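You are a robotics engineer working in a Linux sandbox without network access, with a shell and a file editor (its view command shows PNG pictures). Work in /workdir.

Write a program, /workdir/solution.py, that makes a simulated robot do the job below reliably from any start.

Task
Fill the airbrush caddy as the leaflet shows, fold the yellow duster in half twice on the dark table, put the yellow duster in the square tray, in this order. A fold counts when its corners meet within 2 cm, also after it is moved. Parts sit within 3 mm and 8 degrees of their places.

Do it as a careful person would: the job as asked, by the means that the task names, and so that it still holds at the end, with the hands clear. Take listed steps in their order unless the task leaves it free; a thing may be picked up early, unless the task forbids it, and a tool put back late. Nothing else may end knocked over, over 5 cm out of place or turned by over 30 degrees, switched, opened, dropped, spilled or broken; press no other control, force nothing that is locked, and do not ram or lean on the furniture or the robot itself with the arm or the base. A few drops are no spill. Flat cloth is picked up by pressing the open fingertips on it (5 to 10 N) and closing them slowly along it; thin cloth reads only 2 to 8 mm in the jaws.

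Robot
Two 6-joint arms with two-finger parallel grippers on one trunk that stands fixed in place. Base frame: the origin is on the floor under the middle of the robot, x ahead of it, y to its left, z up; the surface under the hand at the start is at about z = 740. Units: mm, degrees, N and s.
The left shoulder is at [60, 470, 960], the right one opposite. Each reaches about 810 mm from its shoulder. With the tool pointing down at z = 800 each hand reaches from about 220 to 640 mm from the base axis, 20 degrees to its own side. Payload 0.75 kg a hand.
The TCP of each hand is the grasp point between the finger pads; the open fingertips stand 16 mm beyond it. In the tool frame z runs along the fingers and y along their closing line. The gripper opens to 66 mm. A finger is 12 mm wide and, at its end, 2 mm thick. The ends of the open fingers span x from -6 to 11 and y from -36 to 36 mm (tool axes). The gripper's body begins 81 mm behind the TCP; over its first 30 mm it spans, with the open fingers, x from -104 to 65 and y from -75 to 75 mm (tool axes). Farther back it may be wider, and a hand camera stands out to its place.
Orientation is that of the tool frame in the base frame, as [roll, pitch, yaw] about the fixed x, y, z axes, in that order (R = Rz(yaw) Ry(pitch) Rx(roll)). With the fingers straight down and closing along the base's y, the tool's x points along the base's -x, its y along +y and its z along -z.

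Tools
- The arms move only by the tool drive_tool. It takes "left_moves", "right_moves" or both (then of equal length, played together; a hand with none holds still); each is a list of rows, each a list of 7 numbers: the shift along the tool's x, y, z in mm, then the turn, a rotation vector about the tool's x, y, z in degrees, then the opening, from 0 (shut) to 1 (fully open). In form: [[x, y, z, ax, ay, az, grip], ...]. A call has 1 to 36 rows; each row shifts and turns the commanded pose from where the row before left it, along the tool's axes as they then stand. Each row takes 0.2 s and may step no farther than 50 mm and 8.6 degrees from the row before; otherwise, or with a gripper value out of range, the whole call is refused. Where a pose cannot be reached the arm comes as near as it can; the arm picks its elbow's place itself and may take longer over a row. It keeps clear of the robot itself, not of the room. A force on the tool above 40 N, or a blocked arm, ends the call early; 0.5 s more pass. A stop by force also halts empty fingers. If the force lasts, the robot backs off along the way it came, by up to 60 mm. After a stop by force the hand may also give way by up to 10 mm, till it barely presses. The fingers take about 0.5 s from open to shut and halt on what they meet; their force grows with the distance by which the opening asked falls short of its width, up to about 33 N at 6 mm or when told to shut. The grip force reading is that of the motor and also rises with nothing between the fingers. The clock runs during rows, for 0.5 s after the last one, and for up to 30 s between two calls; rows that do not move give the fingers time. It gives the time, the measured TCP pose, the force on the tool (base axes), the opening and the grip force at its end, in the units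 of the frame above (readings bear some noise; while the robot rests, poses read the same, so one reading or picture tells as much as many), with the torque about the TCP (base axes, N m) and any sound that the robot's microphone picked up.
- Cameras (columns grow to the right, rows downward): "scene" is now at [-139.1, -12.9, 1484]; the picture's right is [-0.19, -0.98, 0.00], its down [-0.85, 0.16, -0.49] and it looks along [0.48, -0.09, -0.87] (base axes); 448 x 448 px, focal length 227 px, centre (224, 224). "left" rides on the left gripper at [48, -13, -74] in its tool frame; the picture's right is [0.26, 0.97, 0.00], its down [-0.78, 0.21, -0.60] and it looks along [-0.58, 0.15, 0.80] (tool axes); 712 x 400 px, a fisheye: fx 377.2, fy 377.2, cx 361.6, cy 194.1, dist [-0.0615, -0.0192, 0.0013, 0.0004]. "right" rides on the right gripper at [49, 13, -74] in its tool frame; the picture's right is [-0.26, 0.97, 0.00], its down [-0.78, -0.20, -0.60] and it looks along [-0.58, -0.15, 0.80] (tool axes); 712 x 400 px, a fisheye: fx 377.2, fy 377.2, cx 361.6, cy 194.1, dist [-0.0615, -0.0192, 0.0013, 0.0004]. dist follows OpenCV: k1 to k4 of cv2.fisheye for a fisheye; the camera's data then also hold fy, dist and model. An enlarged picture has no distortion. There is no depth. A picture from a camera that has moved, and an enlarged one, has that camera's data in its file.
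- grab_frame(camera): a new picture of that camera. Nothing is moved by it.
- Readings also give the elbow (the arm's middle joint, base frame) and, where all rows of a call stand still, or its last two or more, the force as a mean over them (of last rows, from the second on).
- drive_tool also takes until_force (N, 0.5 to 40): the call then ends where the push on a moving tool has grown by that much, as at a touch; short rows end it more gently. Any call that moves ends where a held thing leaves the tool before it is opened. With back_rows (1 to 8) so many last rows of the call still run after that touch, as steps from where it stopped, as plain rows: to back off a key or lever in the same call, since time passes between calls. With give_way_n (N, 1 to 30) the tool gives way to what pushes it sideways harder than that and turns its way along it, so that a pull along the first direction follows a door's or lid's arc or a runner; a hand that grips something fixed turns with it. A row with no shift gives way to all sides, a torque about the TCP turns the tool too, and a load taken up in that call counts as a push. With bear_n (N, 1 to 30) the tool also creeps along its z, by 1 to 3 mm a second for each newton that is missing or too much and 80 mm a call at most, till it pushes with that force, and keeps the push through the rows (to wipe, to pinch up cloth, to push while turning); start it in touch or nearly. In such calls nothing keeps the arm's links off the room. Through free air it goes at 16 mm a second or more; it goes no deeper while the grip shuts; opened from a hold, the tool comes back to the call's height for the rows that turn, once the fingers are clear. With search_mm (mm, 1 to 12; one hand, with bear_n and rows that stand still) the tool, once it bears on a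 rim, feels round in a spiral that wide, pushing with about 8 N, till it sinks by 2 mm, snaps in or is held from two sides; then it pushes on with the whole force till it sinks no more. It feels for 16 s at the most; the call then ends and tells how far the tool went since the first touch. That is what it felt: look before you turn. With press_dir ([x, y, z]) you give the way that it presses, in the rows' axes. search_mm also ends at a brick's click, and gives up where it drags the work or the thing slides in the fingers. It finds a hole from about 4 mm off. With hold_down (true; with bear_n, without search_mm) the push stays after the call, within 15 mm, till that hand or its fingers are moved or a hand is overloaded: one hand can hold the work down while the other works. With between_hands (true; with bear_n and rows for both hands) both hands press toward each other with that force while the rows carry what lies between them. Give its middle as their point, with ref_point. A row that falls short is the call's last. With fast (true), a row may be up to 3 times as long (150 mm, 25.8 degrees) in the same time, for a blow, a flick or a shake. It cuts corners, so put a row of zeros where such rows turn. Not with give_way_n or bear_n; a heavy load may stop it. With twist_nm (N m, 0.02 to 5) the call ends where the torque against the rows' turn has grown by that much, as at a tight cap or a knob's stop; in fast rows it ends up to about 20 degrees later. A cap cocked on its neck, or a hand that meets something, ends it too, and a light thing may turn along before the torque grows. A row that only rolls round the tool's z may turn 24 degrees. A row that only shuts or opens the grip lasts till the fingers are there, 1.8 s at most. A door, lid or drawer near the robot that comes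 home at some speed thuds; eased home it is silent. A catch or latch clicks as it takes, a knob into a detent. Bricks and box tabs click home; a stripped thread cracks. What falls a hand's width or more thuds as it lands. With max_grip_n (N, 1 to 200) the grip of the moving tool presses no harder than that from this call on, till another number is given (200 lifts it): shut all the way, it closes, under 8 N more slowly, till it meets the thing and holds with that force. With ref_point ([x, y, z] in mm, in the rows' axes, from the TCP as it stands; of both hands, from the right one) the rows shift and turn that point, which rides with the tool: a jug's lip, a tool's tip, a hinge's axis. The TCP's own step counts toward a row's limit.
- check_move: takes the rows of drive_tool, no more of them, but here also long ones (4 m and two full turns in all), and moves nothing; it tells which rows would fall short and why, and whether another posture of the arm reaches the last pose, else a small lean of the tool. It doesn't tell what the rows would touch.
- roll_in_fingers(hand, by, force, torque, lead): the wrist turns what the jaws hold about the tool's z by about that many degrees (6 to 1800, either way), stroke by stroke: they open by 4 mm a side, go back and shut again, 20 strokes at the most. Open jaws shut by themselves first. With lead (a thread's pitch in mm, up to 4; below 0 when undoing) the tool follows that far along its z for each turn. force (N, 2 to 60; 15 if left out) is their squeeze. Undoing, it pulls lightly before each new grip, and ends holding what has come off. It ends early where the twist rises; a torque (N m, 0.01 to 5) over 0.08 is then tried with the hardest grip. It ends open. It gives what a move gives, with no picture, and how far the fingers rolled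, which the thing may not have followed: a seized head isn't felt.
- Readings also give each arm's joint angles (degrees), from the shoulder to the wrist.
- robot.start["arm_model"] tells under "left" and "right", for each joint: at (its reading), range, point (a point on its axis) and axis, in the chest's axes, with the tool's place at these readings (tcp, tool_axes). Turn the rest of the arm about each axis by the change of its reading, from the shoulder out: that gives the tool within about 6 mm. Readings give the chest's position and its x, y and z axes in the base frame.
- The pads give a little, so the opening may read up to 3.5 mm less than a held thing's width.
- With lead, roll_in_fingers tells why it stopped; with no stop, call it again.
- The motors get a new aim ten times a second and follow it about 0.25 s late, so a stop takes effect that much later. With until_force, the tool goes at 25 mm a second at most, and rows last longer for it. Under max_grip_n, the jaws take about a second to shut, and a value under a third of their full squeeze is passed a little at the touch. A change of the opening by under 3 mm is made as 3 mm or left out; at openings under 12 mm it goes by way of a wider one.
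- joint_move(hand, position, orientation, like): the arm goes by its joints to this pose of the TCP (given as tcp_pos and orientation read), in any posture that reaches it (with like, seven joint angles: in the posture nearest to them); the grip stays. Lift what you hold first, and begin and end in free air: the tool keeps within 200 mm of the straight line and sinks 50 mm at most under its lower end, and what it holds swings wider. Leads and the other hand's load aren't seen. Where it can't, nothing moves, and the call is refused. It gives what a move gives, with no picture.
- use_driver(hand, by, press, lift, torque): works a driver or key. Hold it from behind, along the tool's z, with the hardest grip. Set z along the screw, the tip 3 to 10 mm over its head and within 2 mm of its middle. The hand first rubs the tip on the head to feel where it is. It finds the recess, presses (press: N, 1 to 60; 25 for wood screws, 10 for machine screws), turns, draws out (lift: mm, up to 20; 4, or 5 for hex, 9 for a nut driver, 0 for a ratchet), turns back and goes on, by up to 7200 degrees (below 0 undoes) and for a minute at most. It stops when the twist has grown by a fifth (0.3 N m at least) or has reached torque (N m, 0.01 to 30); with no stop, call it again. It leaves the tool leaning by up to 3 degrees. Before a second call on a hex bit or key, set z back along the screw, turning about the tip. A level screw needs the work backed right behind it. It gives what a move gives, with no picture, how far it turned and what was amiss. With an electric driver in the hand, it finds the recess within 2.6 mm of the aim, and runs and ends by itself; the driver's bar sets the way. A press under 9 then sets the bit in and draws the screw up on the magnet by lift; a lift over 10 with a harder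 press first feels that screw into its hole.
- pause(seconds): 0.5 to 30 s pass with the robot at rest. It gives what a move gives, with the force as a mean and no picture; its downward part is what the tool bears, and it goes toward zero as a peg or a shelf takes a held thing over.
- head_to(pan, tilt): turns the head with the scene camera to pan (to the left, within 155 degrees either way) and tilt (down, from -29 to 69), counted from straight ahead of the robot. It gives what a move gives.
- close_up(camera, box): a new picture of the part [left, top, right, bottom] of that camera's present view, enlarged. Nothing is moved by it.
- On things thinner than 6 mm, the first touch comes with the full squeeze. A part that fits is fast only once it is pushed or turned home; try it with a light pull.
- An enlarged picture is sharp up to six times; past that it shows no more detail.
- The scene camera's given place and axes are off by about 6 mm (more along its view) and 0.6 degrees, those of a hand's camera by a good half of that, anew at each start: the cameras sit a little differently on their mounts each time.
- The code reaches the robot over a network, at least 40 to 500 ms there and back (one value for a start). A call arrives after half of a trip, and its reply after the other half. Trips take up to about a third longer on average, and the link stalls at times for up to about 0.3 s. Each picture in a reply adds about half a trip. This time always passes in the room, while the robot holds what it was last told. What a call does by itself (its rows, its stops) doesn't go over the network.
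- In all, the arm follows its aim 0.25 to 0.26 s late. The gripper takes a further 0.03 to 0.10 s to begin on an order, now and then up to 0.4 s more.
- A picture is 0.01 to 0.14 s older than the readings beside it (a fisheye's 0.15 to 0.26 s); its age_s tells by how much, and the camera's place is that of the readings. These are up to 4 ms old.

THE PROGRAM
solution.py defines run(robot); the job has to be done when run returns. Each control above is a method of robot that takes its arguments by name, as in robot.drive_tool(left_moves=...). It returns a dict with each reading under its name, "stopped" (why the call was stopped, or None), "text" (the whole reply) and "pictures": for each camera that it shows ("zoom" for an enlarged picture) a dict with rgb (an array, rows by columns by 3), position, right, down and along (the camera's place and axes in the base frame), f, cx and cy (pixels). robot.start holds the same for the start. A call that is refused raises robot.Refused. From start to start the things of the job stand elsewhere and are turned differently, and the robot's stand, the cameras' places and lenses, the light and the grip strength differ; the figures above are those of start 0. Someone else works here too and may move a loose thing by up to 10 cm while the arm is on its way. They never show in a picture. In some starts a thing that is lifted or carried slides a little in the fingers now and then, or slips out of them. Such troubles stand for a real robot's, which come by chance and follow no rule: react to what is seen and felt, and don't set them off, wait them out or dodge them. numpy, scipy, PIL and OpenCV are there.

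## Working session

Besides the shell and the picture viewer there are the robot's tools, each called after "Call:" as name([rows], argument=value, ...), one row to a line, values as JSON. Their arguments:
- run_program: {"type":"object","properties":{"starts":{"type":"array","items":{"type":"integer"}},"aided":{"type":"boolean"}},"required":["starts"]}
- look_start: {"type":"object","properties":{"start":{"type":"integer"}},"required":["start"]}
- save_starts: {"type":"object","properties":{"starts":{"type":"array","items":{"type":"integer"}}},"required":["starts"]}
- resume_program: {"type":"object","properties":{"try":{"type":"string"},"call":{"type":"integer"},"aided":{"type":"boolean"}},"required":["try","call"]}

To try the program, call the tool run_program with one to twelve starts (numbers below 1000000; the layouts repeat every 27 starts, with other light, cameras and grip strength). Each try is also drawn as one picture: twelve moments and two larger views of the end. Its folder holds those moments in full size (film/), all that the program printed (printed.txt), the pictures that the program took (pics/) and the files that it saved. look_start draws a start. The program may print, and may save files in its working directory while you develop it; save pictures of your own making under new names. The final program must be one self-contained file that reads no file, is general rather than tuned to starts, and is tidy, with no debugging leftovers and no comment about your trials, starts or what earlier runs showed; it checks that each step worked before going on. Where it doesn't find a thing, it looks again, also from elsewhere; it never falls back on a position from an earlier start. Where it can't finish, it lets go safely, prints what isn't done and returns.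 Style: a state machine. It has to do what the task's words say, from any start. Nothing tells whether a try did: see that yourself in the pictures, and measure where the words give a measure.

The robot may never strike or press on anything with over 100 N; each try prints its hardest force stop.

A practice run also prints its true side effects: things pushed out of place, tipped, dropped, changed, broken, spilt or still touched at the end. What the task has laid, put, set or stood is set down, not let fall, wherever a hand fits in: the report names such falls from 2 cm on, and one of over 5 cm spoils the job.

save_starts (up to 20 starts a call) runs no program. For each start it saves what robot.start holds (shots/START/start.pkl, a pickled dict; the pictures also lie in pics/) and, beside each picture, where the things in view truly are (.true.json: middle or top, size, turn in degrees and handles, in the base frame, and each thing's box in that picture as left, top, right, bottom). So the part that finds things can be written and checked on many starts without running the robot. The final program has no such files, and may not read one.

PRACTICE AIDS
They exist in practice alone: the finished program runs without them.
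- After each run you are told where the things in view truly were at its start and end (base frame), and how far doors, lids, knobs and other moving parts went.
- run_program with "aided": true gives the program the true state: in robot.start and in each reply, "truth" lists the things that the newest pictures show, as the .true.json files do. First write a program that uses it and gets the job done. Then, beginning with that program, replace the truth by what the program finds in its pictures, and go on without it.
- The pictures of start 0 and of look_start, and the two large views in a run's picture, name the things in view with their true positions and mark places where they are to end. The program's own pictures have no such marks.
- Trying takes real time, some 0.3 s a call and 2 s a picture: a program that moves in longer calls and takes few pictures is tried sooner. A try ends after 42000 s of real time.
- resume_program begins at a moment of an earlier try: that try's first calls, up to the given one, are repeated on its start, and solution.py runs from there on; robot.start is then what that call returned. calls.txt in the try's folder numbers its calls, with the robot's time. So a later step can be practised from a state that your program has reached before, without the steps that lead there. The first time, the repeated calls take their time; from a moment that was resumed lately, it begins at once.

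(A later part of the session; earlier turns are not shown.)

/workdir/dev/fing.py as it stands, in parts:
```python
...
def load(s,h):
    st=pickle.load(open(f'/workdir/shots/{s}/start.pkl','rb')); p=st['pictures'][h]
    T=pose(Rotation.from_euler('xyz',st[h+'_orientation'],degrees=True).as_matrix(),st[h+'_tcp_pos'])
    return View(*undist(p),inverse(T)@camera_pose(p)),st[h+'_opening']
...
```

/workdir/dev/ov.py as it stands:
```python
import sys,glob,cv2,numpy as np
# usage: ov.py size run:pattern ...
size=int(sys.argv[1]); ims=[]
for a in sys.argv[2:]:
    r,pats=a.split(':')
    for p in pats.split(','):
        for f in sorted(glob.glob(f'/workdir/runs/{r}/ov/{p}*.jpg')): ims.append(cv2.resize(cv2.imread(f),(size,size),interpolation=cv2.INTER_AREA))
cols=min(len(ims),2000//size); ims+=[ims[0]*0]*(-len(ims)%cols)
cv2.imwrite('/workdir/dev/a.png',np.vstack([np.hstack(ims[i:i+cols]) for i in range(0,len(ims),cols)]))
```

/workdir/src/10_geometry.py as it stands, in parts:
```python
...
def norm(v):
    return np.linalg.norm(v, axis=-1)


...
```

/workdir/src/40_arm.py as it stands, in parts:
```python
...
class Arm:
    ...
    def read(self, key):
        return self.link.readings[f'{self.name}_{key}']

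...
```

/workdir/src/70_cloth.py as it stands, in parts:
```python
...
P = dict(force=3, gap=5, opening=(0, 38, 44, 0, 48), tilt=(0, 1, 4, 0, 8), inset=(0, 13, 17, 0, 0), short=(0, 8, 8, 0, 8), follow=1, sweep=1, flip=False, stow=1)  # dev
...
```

Call:
run_program(starts=[363,390,417,444,471,498,525,552,579,606,633,660], aided=true)

```text
start 363: the program ran to its end; ended at 331 s after 179 calls; force stops 0; side effects: none; picture: runs/019_start363/film.png
truly, at the start (base frame, mm): airbrush middle [317.0, 280.0, 756.0], turned -90.0 degrees; red paint bottle middle [391.0, 379.0, 781.0], turned 141.0 degrees; yellow paint bottle middle [347.0, 387.0, 781.0], turned -83.0 degrees; blue paint bottle middle [443.0, 371.0, 781.0], turned -36.0 degrees; green paint bottle middle [380.0, 314.0, 781.0], turned -179.0 degrees; cleaner bottle middle [317.0, 162.0, 784.0], turned -107.0 degrees; large colour cup middle [392.0, 258.0, 765.0], turned 36.0 degrees; small colour cup middle [474.0, 15.0, 754.0], turned -45.0 degrees; moisture trap middle [485.0, 67.0, 763.0], turned 167.0 degrees; brass hose coupler middle [261.0, 223.0, 755.0], turned -148.0 degrees; nozzle pot middle [349.0, 429.0, 764.0], turned -155.0 degrees; needle oil bottle middle [527.0, 453.0, 761.0], turned -162.0 degrees; yellow duster middle [422.0, -24.0, 741.0], its own corners [[555.0, -160.0, 741.0], [559.0, 100.0, 741.0], [296.0, 107.0, 741.0], [292.0, -153.0, 741.0]], 100% lying open; dark table top [500.0, 0.0, 740.0], turned -90.0 degrees; square tray top [421.0, -295.0, 744.0], turned 90.0 degrees; airbrush project board middle [461.0, 290.0, 745.0], turned -90.0 degrees
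truly, at the end (base frame, mm): airbrush middle [317.0, 280.0, 756.0], turned -90.0 degrees; red paint bottle middle [391.0, 379.0, 781.0], turned 141.0 degrees; yellow paint bottle middle [347.0, 387.0, 781.0], turned -83.0 degrees; blue paint bottle middle [443.0, 371.0, 781.0], turned -36.0 degrees; green paint bottle middle [380.0, 314.0, 781.0], turned -179.0 degrees; cleaner bottle middle [318.0, 165.0, 784.0], turned -114.0 degrees; large colour cup middle [392.0, 258.0, 765.0], turned 36.0 degrees; small colour cup middle [556.0, 345.0, 772.0], turned -34.0 degrees; moisture trap middle [554.0, 306.0, 781.0], turned -74.0 degrees; brass hose coupler middle [261.0, 223.0, 755.0], turned -148.0 degrees; nozzle pot middle [349.0, 429.0, 764.0], turned -155.0 degrees; needle oil bottle middle [527.0, 453.0, 761.0], turned -162.0 degrees; yellow duster middle [407.0, -6.0, 742.0], its own corners [[539.0, 64.0, 741.0], [281.0, 63.0, 741.0], [281.0, 37.0, 754.0], [533.0, 39.0, 756.0]], 52% lying open; dark table top [500.0, 0.0, 740.0], turned -90.0 degrees; square tray top [421.0, -295.0, 744.0], turned 90.0 degrees; square tray middle [421.0, -295.0, 751.0], turned -90.0 degrees

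start 390: the program ran to its end; ended at 431 s after 219 calls; force stops 0; side effects: none; picture: runs/019_start390/film.png
truly, at the start (base frame, mm): airbrush middle [317.0, 280.0, 756.0], turned -90.0 degrees; red paint bottle middle [391.0, 379.0, 781.0], turned 141.0 degrees; yellow paint bottle middle [347.0, 387.0, 781.0], turned -83.0 degrees; blue paint bottle middle [443.0, 371.0, 781.0], turned -36.0 degrees; green paint bottle middle [380.0, 314.0, 781.0], turned -179.0 degrees; cleaner bottle middle [317.0, 162.0, 784.0], turned -107.0 degrees; large colour cup middle [392.0, 258.0, 765.0], turned 36.0 degrees; small colour cup middle [474.0, 15.0, 754.0], turned -45.0 degrees; moisture trap middle [485.0, 67.0, 763.0], turned 167.0 degrees; brass hose coupler middle [261.0, 223.0, 755.0], turned -148.0 degrees; nozzle pot middle [349.0, 429.0, 764.0], turned -155.0 degrees; needle oil bottle middle [526.0, 453.0, 761.0], turned -162.0 degrees; yellow duster middle [422.0, -23.0, 741.0], its own corners [[555.0, -160.0, 741.0], [559.0, 101.0, 741.0], [296.0, 108.0, 741.0], [292.0, -153.0, 741.0]], 100% lying open; dark table top [499.0, 0.0, 740.0], turned -90.0 degrees; square tray top [421.0, -295.0, 744.0], turned 90.0 degrees; airbrush project board middle [461.0, 290.0, 745.0], turned -90.0 degrees
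truly, at the end (base frame, mm): airbrush middle [317.0, 280.0, 756.0], turned -90.0 degrees; red paint bottle middle [391.0, 379.0, 781.0], turned 141.0 degrees; yellow paint bottle middle [347.0, 387.0, 781.0], turned -83.0 degrees; blue paint bottle middle [443.0, 371.0, 781.0], turned -36.0 degrees; green paint bottle middle [380.0, 314.0, 781.0], turned -179.0 degrees; cleaner bottle middle [318.0, 163.0, 784.0], turned -110.0 degrees; large colour cup middle [392.0, 258.0, 765.0], turned 36.0 degrees; small colour cup middle [555.0, 346.0, 772.0], turned -33.0 degrees; moisture trap middle [555.0, 305.0, 781.0], turned -82.0 degrees; brass hose coupler middle [261.0, 223.0, 755.0], turned -148.0 degrees; nozzle pot middle [349.0, 429.0, 764.0], turned -155.0 degrees; needle oil bottle middle [526.0, 453.0, 761.0], turned -162.0 degrees; yellow duster middle [419.0, -289.0, 756.0], its own corners [[500.0, -330.0, 745.0], [469.0, -330.0, 764.0], [498.0, -309.0, 751.0], [482.0, -341.0, 747.0]], 25% lying open; dark table top [499.0, 0.0, 740.0], turned -90.0 degrees; square tray top [421.0, -295.0, 744.0], turned 90.0 degrees; square tray middle [421.0, -295.0, 751.0], turned -90.0 degrees

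start 417: the program ran to its end; ended at 382 s after 212 calls; force stops 0; side effects: none; picture: runs/019_start417/film.png
truly, at the start (base frame, mm): airbrush middle [317.0, 280.0, 756.0], turned -90.0 degrees; red paint bottle middle [391.0, 379.0, 781.0], turned 141.0 degrees; yellow paint bottle middle [347.0, 387.0, 781.0], turned -83.0 degrees; blue paint bottle middle [443.0, 371.0, 781.0], turned -36.0 degrees; green paint bottle middle [380.0, 314.0, 781.0], turned -179.0 degrees; cleaner bottle middle [317.0, 162.0, 784.0], turned -107.0 degrees; large colour cup middle [392.0, 258.0, 765.0], turned 36.0 degrees; small colour cup middle [474.0, 15.0, 754.0], turned -45.0 degrees; moisture trap middle [485.0, 67.0, 763.0], turned 167.0 degrees; brass hose coupler middle [261.0, 223.0, 755.0], turned -148.0 degrees; nozzle pot middle [349.0, 429.0, 764.0], turned -155.0 degrees; needle oil bottle middle [526.0, 453.0, 761.0], turned -162.0 degrees; yellow duster middle [422.0, -23.0, 741.0], its own corners [[555.0, -160.0, 741.0], [559.0, 101.0, 741.0], [296.0, 108.0, 741.0], [292.0, -153.0, 741.0]], 100% lying open; dark table top [499.0, 0.0, 740.0], turned -90.0 degrees; square tray top [421.0, -295.0, 744.0], turned 90.0 degrees; airbrush project board middle [461.0, 290.0, 745.0], turned -90.0 degrees
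truly, at the end (base frame, mm): airbrush middle [317.0, 280.0, 756.0], turned -90.0 degrees; red paint bottle middle [391.0, 379.0, 781.0], turned 141.0 degrees; yellow paint bottle middle [347.0, 387.0, 781.0], turned -83.0 degrees; blue paint bottle middle [443.0, 371.0, 781.0], turned -36.0 degrees; green paint bottle middle [380.0, 314.0, 781.0], turned -179.0 degrees; cleaner bottle middle [317.0, 162.0, 784.0], turned -107.0 degrees; large colour cup middle [392.0, 258.0, 765.0], turned 36.0 degrees; small colour cup middle [556.0, 346.0, 772.0], turned -34.0 degrees; moisture trap middle [554.0, 306.0, 781.0], turned -74.0 degrees; brass hose coupler middle [261.0, 223.0, 755.0], turned -148.0 degrees; nozzle pot middle [349.0, 429.0, 764.0], turned -155.0 degrees; needle oil bottle middle [526.0, 453.0, 761.0], turned -162.0 degrees; yellow duster middle [434.0, -295.0, 755.0], its own corners [[471.0, -227.0, 745.0], [491.0, -233.0, 762.0], [509.0, -242.0, 745.0], [476.0, -243.0, 746.0]], 26% lying open; dark table top [499.0, 0.0, 740.0], turned -90.0 degrees; square tray top [421.0, -295.0, 744.0], turned 90.0 degrees; square tray middle [421.0, -295.0, 751.0], turned -90.0 degrees

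start 444: the program ran to its end; ended at 362 s after 212 calls; force stops 0; side effects: none; picture: runs/019_start444/film.png
truly, at the start (base frame, mm): airbrush middle [317.0, 280.0, 756.0], turned -90.0 degrees; red paint bottle middle [391.0, 379.0, 781.0], turned 141.0 degrees; yellow paint bottle middle [347.0, 387.0, 781.0], turned -83.0 degrees; blue paint bottle middle [443.0, 371.0, 781.0], turned -36.0 degrees; green paint bottle middle [380.0, 314.0, 781.0], turned -179.0 degrees; cleaner bottle middle [317.0, 162.0, 784.0], turned -107.0 degrees; large colour cup middle [392.0, 258.0, 765.0], turned 36.0 degrees; small colour cup middle [474.0, 15.0, 754.0], turned -45.0 degrees; moisture trap middle [485.0, 67.0, 763.0], turned 167.0 degrees; brass hose coupler middle [261.0, 223.0, 755.0], turned -148.0 degrees; nozzle pot middle [349.0, 429.0, 764.0], turned -155.0 degrees; needle oil bottle middle [526.0, 453.0, 761.0], turned -162.0 degrees; yellow duster middle [422.0, -23.0, 741.0], its own corners [[555.0, -160.0, 741.0], [559.0, 101.0, 741.0], [296.0, 108.0, 741.0], [292.0, -153.0, 741.0]], 100% lying open; dark table top [499.0, 0.0, 740.0], turned -90.0 degrees; square tray top [421.0, -295.0, 744.0], turned 90.0 degrees; airbrush project board middle [461.0, 290.0, 745.0], turned -90.0 degrees
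truly, at the end (base frame, mm): airbrush middle [317.0, 280.0, 756.0], turned -90.0 degrees; red paint bottle middle [391.0, 379.0, 781.0], turned 141.0 degrees; yellow paint bottle middle [347.0, 387.0, 781.0], turned -83.0 degrees; blue paint bottle middle [443.0, 371.0, 781.0], turned -36.0 degrees; green paint bottle middle [380.0, 314.0, 781.0], turned -179.0 degrees; cleaner bottle middle [317.0, 162.0, 784.0], turned -107.0 degrees; large colour cup middle [392.0, 258.0, 765.0], turned 36.0 degrees; small colour cup middle [554.0, 345.0, 772.0], turned -35.0 degrees; moisture trap middle [554.0, 304.0, 781.0], turned -83.0 degrees; brass hose coupler middle [261.0, 223.0, 755.0], turned -148.0 degrees; nozzle pot middle [349.0, 429.0, 764.0], turned -155.0 degrees; needle oil bottle middle [526.0, 453.0, 761.0], turned -162.0 degrees; yellow duster middle [433.0, -291.0, 754.0], its own corners [[432.0, -334.0, 745.0], [464.0, -349.0, 785.0], [491.0, -321.0, 747.0], [482.0, -346.0, 745.0]], 25% lying open; dark table top [499.0, 0.0, 740.0], turned -90.0 degrees; square tray top [420.0, -297.0, 744.0], turned 90.0 degrees; square tray middle [420.0, -297.0, 751.0], turned -90.0 degrees

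start 471: the program ran to its end; ended at 350 s after 210 calls; force stops 0; side effects: none; picture: runs/019_start471/film.png
truly, at the start (base frame, mm): airbrush middle [317.0, 280.0, 756.0], turned -90.0 degrees; red paint bottle middle [391.0, 379.0, 781.0], turned 141.0 degrees; yellow paint bottle middle [347.0, 387.0, 781.0], turned -83.0 degrees; blue paint bottle middle [443.0, 371.0, 781.0], turned -36.0 degrees; green paint bottle middle [380.0, 314.0, 781.0], turned -179.0 degrees; cleaner bottle middle [317.0, 162.0, 784.0], turned -107.0 degrees; large colour cup middle [392.0, 258.0, 765.0], turned 36.0 degrees; small colour cup middle [474.0, 15.0, 754.0], turned -45.0 degrees; moisture trap middle [485.0, 67.0, 763.0], turned 167.0 degrees; brass hose coupler middle [261.0, 223.0, 755.0], turned -148.0 degrees; nozzle pot middle [349.0, 429.0, 764.0], turned -155.0 degrees; needle oil bottle middle [527.0, 453.0, 761.0], turned -162.0 degrees; yellow duster middle [422.0, -24.0, 741.0], its own corners [[555.0, -160.0, 741.0], [559.0, 100.0, 741.0], [296.0, 107.0, 741.0], [292.0, -153.0, 741.0]], 100% lying open; dark table top [500.0, 0.0, 740.0], turned -90.0 degrees; square tray top [421.0, -295.0, 744.0], turned 90.0 degrees; airbrush project board middle [461.0, 290.0, 745.0], turned -90.0 degrees
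truly, at the end (base frame, mm): airbrush middle [317.0, 280.0, 756.0], turned -90.0 degrees; red paint bottle middle [391.0, 379.0, 781.0], turned 141.0 degrees; yellow paint bottle middle [347.0, 387.0, 781.0], turned -83.0 degrees; blue paint bottle middle [443.0, 371.0, 781.0], turned -36.0 degrees; green paint bottle middle [380.0, 314.0, 781.0], turned -179.0 degrees; cleaner bottle middle [318.0, 162.0, 784.0], turned -108.0 degrees; large colour cup middle [392.0, 258.0, 765.0], turned 36.0 degrees; small colour cup middle [556.0, 344.0, 772.0], turned -35.0 degrees; moisture trap middle [555.0, 305.0, 781.0], turned -74.0 degrees; brass hose coupler middle [261.0, 223.0, 755.0], turned -148.0 degrees; nozzle pot middle [349.0, 429.0, 764.0], turned -155.0 degrees; needle oil bottle middle [527.0, 453.0, 761.0], turned -162.0 degrees; yellow duster middle [421.0, -272.0, 754.0], its own corners [[512.0, -187.0, 773.0], [333.0, -197.0, 768.0], [343.0, -219.0, 747.0], [513.0, -230.0, 761.0]], 44% lying open; dark table top [500.0, 0.0, 740.0], turned -90.0 degrees; square tray top [421.0, -295.0, 744.0], turned 90.0 degrees; square tray middle [421.0, -295.0, 751.0], turned -90.0 degrees

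start 498: the program ran to its end; ended at 344 s after 163 calls; force stops 0; side effects: none; picture: runs/019_start498/film.png
truly, at the start (base frame, mm): airbrush middle [317.0, 280.0, 756.0], turned -90.0 degrees; red paint bottle middle [391.0, 379.0, 781.0], turned 141.0 degrees; yellow paint bottle middle [347.0, 387.0, 781.0], turned -83.0 degrees; blue paint bottle middle [443.0, 371.0, 781.0], turned -36.0 degrees; green paint bottle middle [380.0, 314.0, 781.0], turned -179.0 degrees; cleaner bottle middle [317.0, 162.0, 784.0], turned -107.0 degrees; large colour cup middle [392.0, 258.0, 765.0], turned 36.0 degrees; small colour cup middle [474.0, 15.0, 754.0], turned -45.0 degrees; moisture trap middle [485.0, 67.0, 763.0], turned 167.0 degrees; brass hose coupler middle [261.0, 223.0, 755.0], turned -148.0 degrees; nozzle pot middle [349.0, 429.0, 764.0], turned -155.0 degrees; needle oil bottle middle [527.0, 453.0, 761.0], turned -162.0 degrees; yellow duster middle [422.0, -24.0, 741.0], its own corners [[555.0, -160.0, 741.0], [559.0, 100.0, 741.0], [296.0, 107.0, 741.0], [292.0, -153.0, 741.0]], 100% lying open; dark table top [500.0, 0.0, 740.0], turned -90.0 degrees; square tray top [421.0, -295.0, 744.0], turned 90.0 degrees; airbrush project board middle [461.0, 290.0, 745.0], turned -90.0 degrees
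truly, at the end (base frame, mm): airbrush middle [317.0, 280.0, 756.0], turned -90.0 degrees; red paint bottle middle [391.0, 379.0, 781.0], turned 141.0 degrees; yellow paint bottle middle [347.0, 387.0, 781.0], turned -83.0 degrees; blue paint bottle middle [443.0, 371.0, 781.0], turned -36.0 degrees; green paint bottle middle [380.0, 314.0, 781.0], turned -179.0 degrees; cleaner bottle middle [317.0, 162.0, 784.0], turned -107.0 degrees; large colour cup middle [392.0, 258.0, 765.0], turned 36.0 degrees; small colour cup middle [556.0, 345.0, 772.0], turned -35.0 degrees; moisture trap middle [555.0, 304.0, 781.0], turned -83.0 degrees; brass hose coupler middle [261.0, 223.0, 755.0], turned -148.0 degrees; nozzle pot middle [349.0, 429.0, 764.0], turned -155.0 degrees; needle oil bottle middle [527.0, 453.0, 761.0], turned -162.0 degrees; yellow duster middle [414.0, -89.0, 743.0], its own corners [[545.0, -162.0, 741.0], [287.0, -155.0, 741.0], [290.0, -133.0, 743.0], [542.0, -132.0, 743.0]], 51% lying open; dark table top [500.0, 0.0, 740.0], turned -90.0 degrees; square tray top [421.0, -296.0, 744.0], turned 90.0 degrees; square tray middle [421.0, -296.0, 751.0], turned -90.0 degrees

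start 525: the program ran to its end; ended at 426 s after 211 calls; force stops 0; side effects: none; picture: runs/019_start525/film.png
truly, at the start (base frame, mm): airbrush middle [317.0, 280.0, 756.0], turned -90.0 degrees; red paint bottle middle [391.0, 379.0, 781.0], turned 141.0 degrees; yellow paint bottle middle [347.0, 387.0, 781.0], turned -83.0 degrees; blue paint bottle middle [443.0, 371.0, 781.0], turned -36.0 degrees; green paint bottle middle [380.0, 314.0, 781.0], turned -179.0 degrees; cleaner bottle middle [317.0, 162.0, 784.0], turned -107.0 degrees; large colour cup middle [392.0, 258.0, 765.0], turned 36.0 degrees; small colour cup middle [474.0, 15.0, 754.0], turned -45.0 degrees; moisture trap middle [485.0, 67.0, 763.0], turned 167.0 degrees; brass hose coupler middle [261.0, 223.0, 755.0], turned -148.0 degrees; nozzle pot middle [349.0, 429.0, 764.0], turned -155.0 degrees; needle oil bottle middle [526.0, 453.0, 761.0], turned -162.0 degrees; yellow duster middle [422.0, -23.0, 741.0], its own corners [[555.0, -160.0, 741.0], [559.0, 101.0, 741.0], [296.0, 108.0, 741.0], [292.0, -153.0, 741.0]], 100% lying open; dark table top [499.0, 0.0, 740.0], turned -90.0 degrees; square tray top [421.0, -295.0, 744.0], turned 90.0 degrees; airbrush project board middle [461.0, 290.0, 745.0], turned -90.0 degrees
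truly, at the end (base frame, mm): airbrush middle [317.0, 280.0, 756.0], turned -90.0 degrees; red paint bottle middle [391.0, 379.0, 781.0], turned 141.0 degrees; yellow paint bottle middle [347.0, 387.0, 781.0], turned -83.0 degrees; blue paint bottle middle [443.0, 371.0, 781.0], turned -36.0 degrees; green paint bottle middle [380.0, 314.0, 781.0], turned -179.0 degrees; cleaner bottle middle [318.0, 162.0, 784.0], turned -110.0 degrees; large colour cup middle [399.0, 194.0, 765.0], turned 30.0 degrees; small colour cup middle [556.0, 345.0, 772.0], turned -34.0 degrees; moisture trap middle [554.0, 305.0, 781.0], turned -82.0 degrees; brass hose coupler middle [261.0, 223.0, 755.0], turned -148.0 degrees; nozzle pot middle [349.0, 429.0, 764.0], turned -155.0 degrees; needle oil bottle middle [526.0, 453.0, 761.0], turned -162.0 degrees; yellow duster middle [413.0, -293.0, 751.0], its own corners [[460.0, -206.0, 745.0], [449.0, -237.0, 766.0], [474.0, -240.0, 745.0], [459.0, -229.0, 757.0]], 27% lying open; dark table top [499.0, 0.0, 740.0], turned -90.0 degrees; square tray top [421.0, -295.0, 744.0], turned 90.0 degrees; square tray middle [421.0, -295.0, 751.0], turned -90.0 degrees

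start 552: the program ran to its end; ended at 445 s after 219 calls; force stops 0; side effects: none; picture: runs/019_start552/film.png
truly, at the start (base frame, mm): airbrush middle [317.0, 280.0, 756.0], turned -90.0 degrees; red paint bottle middle [391.0, 379.0, 781.0], turned 141.0 degrees; yellow paint bottle middle [347.0, 387.0, 781.0], turned -83.0 degrees; blue paint bottle middle [443.0, 371.0, 781.0], turned -36.0 degrees; green paint bottle middle [380.0, 314.0, 781.0], turned -179.0 degrees; cleaner bottle middle [317.0, 162.0, 784.0], turned -107.0 degrees; large colour cup middle [392.0, 258.0, 765.0], turned 36.0 degrees; small colour cup middle [474.0, 15.0, 754.0], turned -45.0 degrees; moisture trap middle [485.0, 67.0, 763.0], turned 167.0 degrees; brass hose coupler middle [261.0, 223.0, 755.0], turned -148.0 degrees; nozzle pot middle [349.0, 429.0, 764.0], turned -155.0 degrees; needle oil bottle middle [527.0, 453.0, 761.0], turned -162.0 degrees; yellow duster middle [422.0, -24.0, 741.0], its own corners [[555.0, -160.0, 741.0], [559.0, 100.0, 741.0], [296.0, 107.0, 741.0], [292.0, -153.0, 741.0]], 100% lying open; dark table top [500.0, 0.0, 740.0], turned -90.0 degrees; square tray top [421.0, -295.0, 744.0], turned 90.0 degrees; caddy leaflet middle [641.0, -89.0, 885.0], turned -90.0 degrees
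truly, at the end (base frame, mm): airbrush middle [317.0, 280.0, 756.0], turned -90.0 degrees; red paint bottle middle [391.0, 379.0, 781.0], turned 141.0 degrees; yellow paint bottle middle [347.0, 387.0, 781.0], turned -83.0 degrees; blue paint bottle middle [443.0, 371.0, 781.0], turned -36.0 degrees; green paint bottle middle [380.0, 314.0, 781.0], turned -179.0 degrees; cleaner bottle middle [318.0, 164.0, 784.0], turned -115.0 degrees; large colour cup middle [392.0, 258.0, 765.0], turned 36.0 degrees; small colour cup middle [555.0, 345.0, 772.0], turned -34.0 degrees; moisture trap middle [556.0, 304.0, 781.0], turned -74.0 degrees; brass hose coupler middle [261.0, 223.0, 755.0], turned -148.0 degrees; nozzle pot middle [349.0, 429.0, 764.0], turned -155.0 degrees; needle oil bottle middle [527.0, 453.0, 761.0], turned -162.0 degrees; yellow duster middle [314.0, -38.0, 749.0], its own corners [[395.0, -135.0, 741.0], [362.0, -79.0, 742.0], [269.0, -19.0, 745.0], [330.0, -109.0, 752.0]], 33% lying open; dark table top [500.0, 0.0, 740.0], turned -90.0 degrees; square tray top [421.0, -295.0, 744.0], turned 90.0 degrees; square tray middle [421.0, -295.0, 751.0], turned -90.0 degrees

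start 579: the program ran to its end; ended at 442 s after 211 calls; force stops 0; side effects: none; picture: runs/019_start579/film.png
truly, at the start (base frame, mm): airbrush middle [317.0, 280.0, 756.0], turned -90.0 degrees; red paint bottle middle [391.0, 379.0, 781.0], turned 141.0 degrees; yellow paint bottle middle [347.0, 387.0, 781.0], turned -83.0 degrees; blue paint bottle middle [443.0, 371.0, 781.0], turned -36.0 degrees; green paint bottle middle [380.0, 314.0, 781.0], turned -179.0 degrees; cleaner bottle middle [317.0, 162.0, 784.0], turned -107.0 degrees; large colour cup middle [392.0, 258.0, 765.0], turned 36.0 degrees; small colour cup middle [474.0, 15.0, 754.0], turned -45.0 degrees; moisture trap middle [485.0, 67.0, 763.0], turned 167.0 degrees; brass hose coupler middle [261.0, 223.0, 755.0], turned -148.0 degrees; nozzle pot middle [349.0, 429.0, 764.0], turned -155.0 degrees; needle oil bottle middle [527.0, 453.0, 761.0], turned -162.0 degrees; yellow duster middle [422.0, -24.0, 741.0], its own corners [[555.0, -160.0, 741.0], [559.0, 100.0, 741.0], [296.0, 107.0, 741.0], [292.0, -153.0, 741.0]], 100% lying open; dark table top [500.0, 0.0, 740.0], turned -90.0 degrees; square tray top [421.0, -295.0, 744.0], turned 90.0 degrees; airbrush project board middle [461.0, 290.0, 745.0], turned -90.0 degrees
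truly, at the end (base frame, mm): airbrush middle [317.0, 280.0, 756.0], turned -90.0 degrees; red paint bottle middle [391.0, 379.0, 781.0], turned 141.0 degrees; yellow paint bottle middle [347.0, 387.0, 781.0], turned -83.0 degrees; blue paint bottle middle [443.0, 371.0, 781.0], turned -36.0 degrees; green paint bottle middle [380.0, 314.0, 781.0], turned -179.0 degrees; cleaner bottle middle [317.0, 162.0, 784.0], turned -108.0 degrees; large colour cup middle [392.0, 258.0, 765.0], turned 36.0 degrees; small colour cup middle [555.0, 345.0, 772.0], turned -34.0 degrees; moisture trap middle [555.0, 305.0, 781.0], turned -82.0 degrees; brass hose coupler middle [261.0, 223.0, 755.0], turned -148.0 degrees; nozzle pot middle [349.0, 429.0, 764.0], turned -155.0 degrees; needle oil bottle middle [527.0, 453.0, 761.0], turned -162.0 degrees; yellow duster middle [430.0, -293.0, 753.0], its own corners [[534.0, -179.0, 741.0], [447.0, -388.0, 745.0], [304.0, -244.0, 755.0], [543.0, -301.0, 757.0]], 47% lying open; dark table top [500.0, 0.0, 740.0], turned -90.0 degrees; square tray top [388.0, -297.0, 744.0], turned 89.0 degrees; square tray middle [388.0, -297.0, 751.0], turned -91.0 degrees

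start 606: the program ran to its end; ended at 423 s after 246 calls; force stops 0; side effects: none; picture: runs/019_start606/film.png
truly, at the start (base frame, mm): airbrush middle [317.0, 280.0, 756.0], turned -90.0 degrees; red paint bottle middle [391.0, 379.0, 781.0], turned 141.0 degrees; yellow paint bottle middle [347.0, 387.0, 781.0], turned -83.0 degrees; blue paint bottle middle [443.0, 371.0, 781.0], turned -36.0 degrees; green paint bottle middle [380.0, 314.0, 781.0], turned -179.0 degrees; cleaner bottle middle [317.0, 162.0, 784.0], turned -107.0 degrees; large colour cup middle [392.0, 258.0, 765.0], turned 36.0 degrees; small colour cup middle [474.0, 15.0, 754.0], turned -45.0 degrees; moisture trap middle [485.0, 67.0, 763.0], turned 167.0 degrees; brass hose coupler middle [261.0, 223.0, 755.0], turned -148.0 degrees; nozzle pot middle [349.0, 429.0, 764.0], turned -155.0 degrees; needle oil bottle middle [526.0, 453.0, 761.0], turned -162.0 degrees; yellow duster middle [422.0, -23.0, 741.0], its own corners [[555.0, -160.0, 741.0], [559.0, 101.0, 741.0], [296.0, 108.0, 741.0], [292.0, -153.0, 741.0]], 100% lying open; dark table top [499.0, 0.0, 740.0], turned -90.0 degrees; square tray top [421.0, -295.0, 744.0], turned 90.0 degrees; airbrush project board middle [461.0, 290.0, 745.0], turned -90.0 degrees
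truly, at the end (base frame, mm): airbrush middle [317.0, 280.0, 756.0], turned -90.0 degrees; red paint bottle middle [391.0, 379.0, 781.0], turned 141.0 degrees; yellow paint bottle middle [347.0, 387.0, 781.0], turned -83.0 degrees; blue paint bottle middle [443.0, 371.0, 781.0], turned -36.0 degrees; green paint bottle middle [380.0, 314.0, 781.0], turned -179.0 degrees; cleaner bottle middle [318.0, 162.0, 784.0], turned -112.0 degrees; large colour cup middle [392.0, 258.0, 765.0], turned 36.0 degrees; small colour cup middle [555.0, 346.0, 772.0], turned -31.0 degrees; moisture trap middle [555.0, 304.0, 781.0], turned -73.0 degrees; brass hose coupler middle [261.0, 223.0, 755.0], turned -148.0 degrees; nozzle pot middle [349.0, 429.0, 764.0], turned -155.0 degrees; needle oil bottle middle [526.0, 453.0, 761.0], turned -162.0 degrees; yellow duster middle [424.0, -280.0, 758.0], its own corners [[479.0, -300.0, 745.0], [459.0, -347.0, 765.0], [493.0, -314.0, 763.0], [492.0, -329.0, 749.0]], 25% lying open; dark table top [499.0, 0.0, 740.0], turned -90.0 degrees; square tray top [421.0, -295.0, 744.0], turned 90.0 degrees; square tray middle [421.0, -295.0, 751.0], turned -90.0 degrees

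start 633: the program ran to its end; ended at 293 s after 163 calls; force stops 0; side effects: none; picture: runs/019_start633/film.png
truly, at the start (base frame, mm): airbrush middle [317.0, 280.0, 756.0], turned -90.0 degrees; red paint bottle middle [391.0, 379.0, 781.0], turned 141.0 degrees; yellow paint bottle middle [347.0, 387.0, 781.0], turned -83.0 degrees; blue paint bottle middle [443.0, 371.0, 781.0], turned -36.0 degrees; green paint bottle middle [380.0, 314.0, 781.0], turned -179.0 degrees; cleaner bottle middle [317.0, 162.0, 784.0], turned -107.0 degrees; large colour cup middle [392.0, 258.0, 765.0], turned 36.0 degrees; small colour cup middle [474.0, 15.0, 754.0], turned -45.0 degrees; moisture trap middle [485.0, 67.0, 763.0], turned 167.0 degrees; brass hose coupler middle [261.0, 223.0, 755.0], turned -148.0 degrees; nozzle pot middle [349.0, 429.0, 764.0], turned -155.0 degrees; needle oil bottle middle [526.0, 453.0, 761.0], turned -162.0 degrees; yellow duster middle [422.0, -23.0, 741.0], its own corners [[555.0, -160.0, 741.0], [559.0, 101.0, 741.0], [296.0, 108.0, 741.0], [292.0, -153.0, 741.0]], 100% lying open; dark table top [499.0, 0.0, 740.0], turned -90.0 degrees; square tray top [421.0, -295.0, 744.0], turned 90.0 degrees; airbrush project board middle [461.0, 290.0, 745.0], turned -90.0 degrees
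truly, at the end (base frame, mm): airbrush middle [317.0, 280.0, 756.0], turned -90.0 degrees; red paint bottle middle [391.0, 379.0, 781.0], turned 141.0 degrees; yellow paint bottle middle [347.0, 387.0, 781.0], turned -83.0 degrees; blue paint bottle middle [443.0, 371.0, 781.0], turned -36.0 degrees; green paint bottle middle [380.0, 314.0, 781.0], turned -179.0 degrees; cleaner bottle middle [317.0, 162.0, 784.0], turned -108.0 degrees; large colour cup middle [392.0, 258.0, 765.0], turned 36.0 degrees; small colour cup middle [556.0, 345.0, 772.0], turned -31.0 degrees; moisture trap middle [555.0, 305.0, 781.0], turned -77.0 degrees; brass hose coupler middle [261.0, 223.0, 755.0], turned -148.0 degrees; nozzle pot middle [349.0, 429.0, 764.0], turned -155.0 degrees; needle oil bottle middle [526.0, 453.0, 761.0], turned -162.0 degrees; yellow duster middle [402.0, -25.0, 743.0], its own corners [[537.0, 42.0, 741.0], [277.0, 47.0, 741.0], [280.0, -2.0, 759.0], [531.0, -4.0, 748.0]], 53% lying open; dark table top [499.0, 0.0, 740.0], turned -90.0 degrees; square tray top [421.0, -295.0, 744.0], turned 90.0 degrees; square tray middle [421.0, -295.0, 751.0], turned -90.0 degrees

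start 660: the program ran to its end; ended at 593 s after 265 calls; force stops 0; side effects: none; picture: runs/019_start660/film.png
truly, at the start (base frame, mm): airbrush middle [317.0, 280.0, 756.0], turned -90.0 degrees; red paint bottle middle [391.0, 379.0, 781.0], turned 141.0 degrees; yellow paint bottle middle [347.0, 387.0, 781.0], turned -83.0 degrees; blue paint bottle middle [443.0, 371.0, 781.0], turned -36.0 degrees; green paint bottle middle [380.0, 314.0, 781.0], turned -179.0 degrees; cleaner bottle middle [317.0, 162.0, 784.0], turned -107.0 degrees; large colour cup middle [392.0, 258.0, 765.0], turned 36.0 degrees; small colour cup middle [474.0, 15.0, 754.0], turned -45.0 degrees; moisture trap middle [485.0, 67.0, 763.0], turned 167.0 degrees; brass hose coupler middle [261.0, 223.0, 755.0], turned -148.0 degrees; nozzle pot middle [349.0, 429.0, 764.0], turned -155.0 degrees; needle oil bottle middle [527.0, 453.0, 761.0], turned -162.0 degrees; yellow duster middle [422.0, -24.0, 741.0], its own corners [[555.0, -160.0, 741.0], [559.0, 100.0, 741.0], [296.0, 107.0, 741.0], [292.0, -153.0, 741.0]], 100% lying open; dark table top [500.0, 0.0, 740.0], turned -90.0 degrees; square tray top [421.0, -295.0, 744.0], turned 90.0 degrees; caddy leaflet middle [641.0, -89.0, 885.0], turned -90.0 degrees
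truly, at the end (base frame, mm): airbrush middle [317.0, 280.0, 756.0], turned -90.0 degrees; red paint bottle middle [391.0, 379.0, 781.0], turned 141.0 degrees; yellow paint bottle middle [347.0, 387.0, 781.0], turned -83.0 degrees; blue paint bottle middle [443.0, 371.0, 781.0], turned -36.0 degrees; green paint bottle middle [380.0, 314.0, 781.0], turned -179.0 degrees; cleaner bottle middle [317.0, 162.0, 784.0], turned -107.0 degrees; large colour cup middle [392.0, 258.0, 765.0], turned 36.0 degrees; small colour cup middle [556.0, 344.0, 772.0], turned -34.0 degrees; moisture trap middle [555.0, 305.0, 781.0], turned -82.0 degrees; brass hose coupler middle [261.0, 223.0, 755.0], turned -148.0 degrees; nozzle pot middle [349.0, 429.0, 764.0], turned -155.0 degrees; needle oil bottle middle [527.0, 453.0, 761.0], turned -162.0 degrees; yellow duster middle [434.0, -297.0, 758.0], its own corners [[464.0, -300.0, 757.0], [457.0, -352.0, 777.0], [508.0, -320.0, 770.0], [487.0, -328.0, 745.0]], 22% lying open; dark table top [500.0, 0.0, 740.0], turned -90.0 degrees; square tray top [421.0, -295.0, 744.0], turned 90.0 degrees; square tray middle [421.0, -295.0, 751.0], turned -90.0 degrees
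```

```bash
cd /workdir; cat > dev/an9.py <<'E'
import pickle,glob,sys,re,numpy as np
np.set_printoptions(linewidth=200,suppress=True,precision=0)
def recs(d):
    out=[]
    try:
        with open(d+'/et.pkl','rb') as f:
            while 1: out.append(pickle.load(f))
    except (EOFError,FileNotFoundError): pass
    return out
def runs(r): return sorted(glob.glob(f'/workdir/runs/{r}_start*'),key=lambda s:int(s.split('start')[1]))
def v(a): return '('+','.join(f'{x:.0f}' for x in a)+')'
if __name__=='__main__':
  for d in runs(sys.argv[1]):
    R=recs(d); P=R[0]['P']; print('==',d.split('start')[1],*[f'{k}={P[k]}' for k in sys.argv[3].split(',')]); L=open(d+'/notes.txt').read().split('\n')
    print('   ',[l.split('] ',1)[1][:70] for l in L if 'TROUBLE' in l or 'STOPPED' in l and 'held' not in l or 'not seen' in l or 'CRASH' in l])
    for r in R:
        c=r['c']
        if c is None or not re.match(sys.argv[2],r['tag']): continue
        if r['tag'][0] in '1h': print('  ',r['tag'].ljust(9),'near',v(c[2]-c[1]),'far',v(c[3]-c[0]),' c2-tip',v(c[2]-r['tips'][0]),v(c[3]-r['tips'][1]),np.round(r['jaws'],1).tolist())
        else: print('  ',r['tag'].ljust(9),v(c[0]),*[v(c[k]-c[0]) for k in(3,2,1)],'ALL',round(np.linalg.norm(c[:,None]-c,axis=-1).max()),np.round(r['jaws'],1).tolist())
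E
python dev/an9.py 019 '1 (held|laid|opened|swept)|half' flip,follow,opening; grep -h WALL runs/019_start390/notes.txt
```

```text
== 363 flip=True follow=0 opening=(0, 40, 40, 0, 50)
    ["TROUBLE the duster's edge is not where it was seen", "TROUBLE the duster's edge is not where it was seen"]
   1 held    near (-227,1,17) far (-230,10,17)  c2-tip (-3,11,0) (0,-8,-0) [2.1, 2.3]
   1 laid    near (0,-43,2) far (-7,-39,9)  c2-tip (-12,-1,0) (8,-0,3) [2.1, 2.1]
   1 opened  near (2,-28,15) far (-7,-26,15)  c2-tip (-13,-15,14) (8,-13,1) [60.1, 59.2]
   1 swept   near (0,-28,14) far (-6,-26,16)  c2-tip (-12,-15,13) (6,-13,2) [60.5, 59.4]
   half      near (0,-26,13) far (-6,-25,15)  c2-tip (-53,-514,-283) (201,568,-281) [65.9, 65.5]
== 390 flip=False follow=1 opening=(0, 46, 40, 0, 50)
    []
   1 held    near (-222,-3,14) far (-224,16,19)  c2-tip (-3,6,-2) (-4,-7,1) [3.5, 8.8]
   1 laid    near (4,49,5) far (-11,49,8)  c2-tip (-9,-2,-0) (6,-3,4) [3.1, 2.4]
   1 opened  near (-4,36,1) far (-11,30,2)  c2-tip (-18,12,-10) (2,1,0) [60.5, 59.8]
   1 swept   near (-4,36,1) far (-11,31,2)  c2-tip (-18,12,-9) (2,2,1) [60.2, 60.2]
   half      near (-4,37,0) far (-12,31,2)  c2-tip (-54,-674,-295) (195,404,-293) [66.1, 65.8]
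== 417 flip=True follow=1 opening=(0, 34, 46, 0, 50)
    []
   1 held    near (-229,5,16) far (-234,9,17)  c2-tip (-2,10,0) (-1,-10,-0) [2.5, 2.5]
   1 laid    near (3,-34,1) far (-3,-39,10)  c2-tip (-10,-1,-0) (9,-1,4) [2.5, 2.5]
   1 opened  near (2,-19,13) far (-4,-28,17)  c2-tip (-12,-16,12) (7,-15,3) [60.5, 59.6]
   1 swept   near (2,-19,13) far (-4,-28,17)  c2-tip (-12,-15,12) (7,-15,3) [60.5, 59.6]
   half      near (2,-18,13) far (-4,-25,16)  c2-tip (-47,-520,-280) (205,571,-278) [66.1, 65.8]
== 444 flip=False follow=0 opening=(0, 40, 46, 0, 50)
    []
   1 held    near (-231,3,16) far (-230,14,22)  c2-tip (0,9,-1) (-0,-10,2) [2.2, 2.4]
   1 laid    near (3,42,4) far (-4,42,7)  c2-tip (-9,-2,0) (11,-1,4) [2.1, 2.4]
   1 opened  near (2,21,2) far (-2,38,2)  c2-tip (-9,4,-8) (11,24,-0) [59.8, 59.8]
   1 swept   near (2,22,2) far (-2,39,2)  c2-tip (-8,6,-7) (12,24,-0) [60.2, 59.5]
   half      near (2,23,2) far (-2,36,2)  c2-tip (-51,-681,-293) (201,407,-293) [65.9, 65.8]
== 471 flip=True follow=0 opening=(0, 46, 46, 0, 50)
    ["TROUBLE the duster's edge is not where it was seen", "TROUBLE the duster's edge is not where it was seen"]
   1 held    near (-221,-13,23) far (-226,10,16)  c2-tip (-4,-4,10) (-4,-8,-0) [2.5, 9.0]
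   1 laid    near (9,-51,11) far (-11,-40,7)  c2-tip (1,-2,10) (6,-3,2) [2.5, 2.5]
   1 opened  near (9,-48,12) far (-11,-42,9)  c2-tip (-1,-27,11) (6,-32,-0) [60.5, 59.9]
   1 swept   near (8,-48,12) far (-9,-42,9)  c2-tip (-0,-28,11) (5,-32,-0) [60.5, 60.2]
   half      near (0,-50,15) far (-12,-46,7)  c2-tip (-37,-542,-278) (207,522,-287) [66.1, 66.1]
== 498 flip=False follow=1 opening=(0, 34, 40, 0, 50)
    ["TROUBLE the duster's edge is not where it was seen"]
   1 held    near (-231,6,17) far (-232,10,20)  c2-tip (-2,9,-0) (0,-11,0) [2.2, 2.2]
   1 laid    near (4,32,4) far (-3,33,9)  c2-tip (-10,-2,-0) (11,-2,5) [1.9, 2.2]
   1 opened  near (2,24,0) far (-3,31,4)  c2-tip (-11,16,-9) (10,21,1) [59.8, 60.1]
   1 swept   near (1,24,0) far (-2,31,4)  c2-tip (-11,16,-9) (10,21,1) [59.8, 59.8]
   half      near (3,22,2) far (-3,30,2)  c2-tip (-35,-673,-293) (220,406,-293) [66.0, 66.0]
== 525 flip=True follow=1 opening=(0, 40, 40, 0, 50)
    []
   1 held    near (-228,3,19) far (-228,14,19)  c2-tip (-0,12,-0) (-1,-7,2) [2.5, 2.2]
   1 laid    near (3,-40,2) far (-5,-41,10)  c2-tip (-9,1,0) (8,-0,4) [2.5, 2.2]
   1 opened  near (6,-33,17) far (-4,-30,17)  c2-tip (-7,-20,16) (8,-13,5) [60.1, 59.6]
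   1 swept   near (5,-32,17) far (-4,-31,17)  c2-tip (-8,-20,16) (8,-16,6) [60.1, 59.6]
   half      near (3,-26,14) far (-4,-28,16)  c2-tip (-60,-522,-279) (192,566,-278) [66.1, 65.5]
== 552 flip=False follow=0 opening=(0, 46, 40, 0, 50)
    ['TROUBLE the move was stopped: a pose was not reached', 'corner not seen left', 'TROUBLE the move was stopped: a pose was not reached', 'TROUBLE the duster is not in the fingers']
   1 held    near (-221,-12,24) far (-228,10,17)  c2-tip (-3,-1,9) (-4,-7,1) [2.4, 8.4]
   1 held    near (-31,32,28) far (-11,25,2)  c2-tip (-21,-72,29) (206,26,-14) [2.4, 2.2]
   half      near (-109,95,7) far (-64,27,11)  c2-tip (-62,-526,-285) (13,431,-282) [66.0, 65.8]
== 579 flip=True follow=0 opening=(0, 34, 46, 0, 50)
    ["TROUBLE the duster's edge is not where it was seen", "TROUBLE the duster's edge is not where it was seen"]
   1 held    near (-230,1,14) far (-233,9,19)  c2-tip (-1,12,-0) (-1,-10,0) [2.1, 2.1]
   1 laid    near (-1,-36,2) far (-6,-35,12)  c2-tip (-12,0,0) (10,-2,6) [2.1, 2.1]
   1 opened  near (1,-20,13) far (-7,-23,15)  c2-tip (-12,-12,11) (10,-18,3) [59.8, 59.5]
   1 swept   near (0,-20,13) far (-6,-24,16)  c2-tip (-11,-13,12) (9,-17,4) [59.8, 59.5]
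   half      near (0,-20,13) far (-5,-22,15)  c2-tip (-41,-511,-278) (209,558,-281) [65.8, 65.5]
== 606 flip=False follow=1 opening=(0, 40, 46, 0, 50)
    ['TROUBLE fill the fingers do not get round the small colour cup']
   1 held    near (-232,8,16) far (-229,16,18)  c2-tip (-2,8,-0) (-1,-12,0) [2.6, 2.6]
   1 laid    near (7,38,4) far (-2,47,8)  c2-tip (-10,-3,-1) (10,-4,5) [2.4, 2.6]
   1 opened  near (6,34,1) far (-2,42,3)  c2-tip (-10,19,-9) (10,20,1) [60.0, 60.5]
   1 swept   near (6,35,1) far (-1,43,3)  c2-tip (-10,20,-9) (10,21,1) [60.0, 60.5]
   half      near (6,30,2) far (0,45,2)  c2-tip (-21,-677,-294) (230,418,-293) [66.0, 66.0]
== 633 flip=True follow=1 opening=(0, 46, 46, 0, 50)
    ["TROUBLE the duster's edge is not where it was seen"]
   1 held    near (-221,2,17) far (-225,8,17)  c2-tip (-2,9,1) (-5,-6,-0) [2.5, 8.6]
   1 laid    near (3,-48,3) far (-6,-45,9)  c2-tip (-8,2,1) (7,0,4) [2.5, 2.7]
   1 opened  near (3,-44,6) far (-4,-45,10)  c2-tip (-8,-24,4) (7,-24,0) [60.0, 60.0]
   1 swept   near (4,-44,7) far (-5,-45,9)  c2-tip (-8,-24,5) (7,-25,-0) [60.0, 60.0]
   half      near (3,-49,18) far (-6,-46,7)  c2-tip (-53,-538,-276) (195,537,-289) [65.7, 65.9]
== 660 flip=False follow=0 opening=(0, 34, 40, 0, 50)
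    ['TROUBLE fill the fingers do not get round the moisture trap', 'TROUBLE fill the fingers do not get round the moisture trap']
   1 held    near (-230,3,18) far (-231,10,17)  c2-tip (-1,9,-0) (-0,-11,0) [2.1, 2.1]
   1 laid    near (-2,40,5) far (-8,35,8)  c2-tip (-10,-0,0) (11,-0,4) [2.1, 2.1]
   1 opened  near (-2,28,1) far (-6,31,4)  c2-tip (-11,13,-9) (11,18,1) [59.3, 60.1]
   1 swept   near (-3,27,1) far (-7,31,4)  c2-tip (-11,12,-9) (11,18,2) [59.8, 60.1]
   half      near (-2,28,1) far (-6,30,3)  c2-tip (-48,-677,-292) (204,418,-292) [65.8, 66.0]
[0 0s] WALL start 20:13:22
[94 198s] WALL cloth 20:26:30
[149 301s] WALL half 20:41:02
[195 381s] WALL quarter 20:52:14
[219 427s] WALL stowed 20:59:50
```

```bash
cd /workdir/dev; python ov.py 330 019_start660:'*_c_1_edge,*_c_1_held,*_c_1_turned,*_c_1_half_down,*_c_1_corner,*_c_1_laid,*_c_1_opened,*_c_1_swept,*_c_half'; python - <<'E'
from an9 import *
for d in runs('019'):
    for r in recs(d):
        if r['tag']=='1 laid': print(d[-3:],'seen-true',v(r['extra']['corners'][0]-r['c'][1]),v(r['extra']['corners'][1]-r['c'][0]),'tips-seen',v(r['tips'][0]-r['extra']['corners'][0]),v(r['tips'][1]-r['extra']['corners'][1]))
E
```

```text
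363 seen-true (-3,-18,0) (-2,-14,0) tips-seen (15,-24,2) (-12,-25,6)
390 seen-true (-3,23,0) (0,19,0) tips-seen (15,29,5) (-17,33,4)
417 seen-true (-1,-16,0) (1,-20,0) tips-seen (14,-17,1) (-13,-18,6)
444 seen-true (-2,16,0) (0,17,0) tips-seen (14,28,4) (-15,26,3)
471 seen-true (-4,-20,0) (-2,-5,0) tips-seen (12,-30,1) (-14,-31,5)
498 seen-true (1,14,0) (1,18,0) tips-seen (13,21,4) (-15,18,4)
525 seen-true (-2,-18,0) (-0,-16,0) tips-seen (14,-23,2) (-13,-25,6)
579 seen-true (-3,-19,0) (-2,-14,0) tips-seen (14,-18,2) (-14,-19,6)
606 seen-true (2,15,0) (3,28,0) tips-seen (15,25,5) (-14,24,3)
633 seen-true (-1,-22,0) (0,-16,0) tips-seen (13,-28,2) (-14,-30,5)
660 seen-true (-5,20,0) (-3,13,0) tips-seen (13,20,5) (-16,22,4)
```

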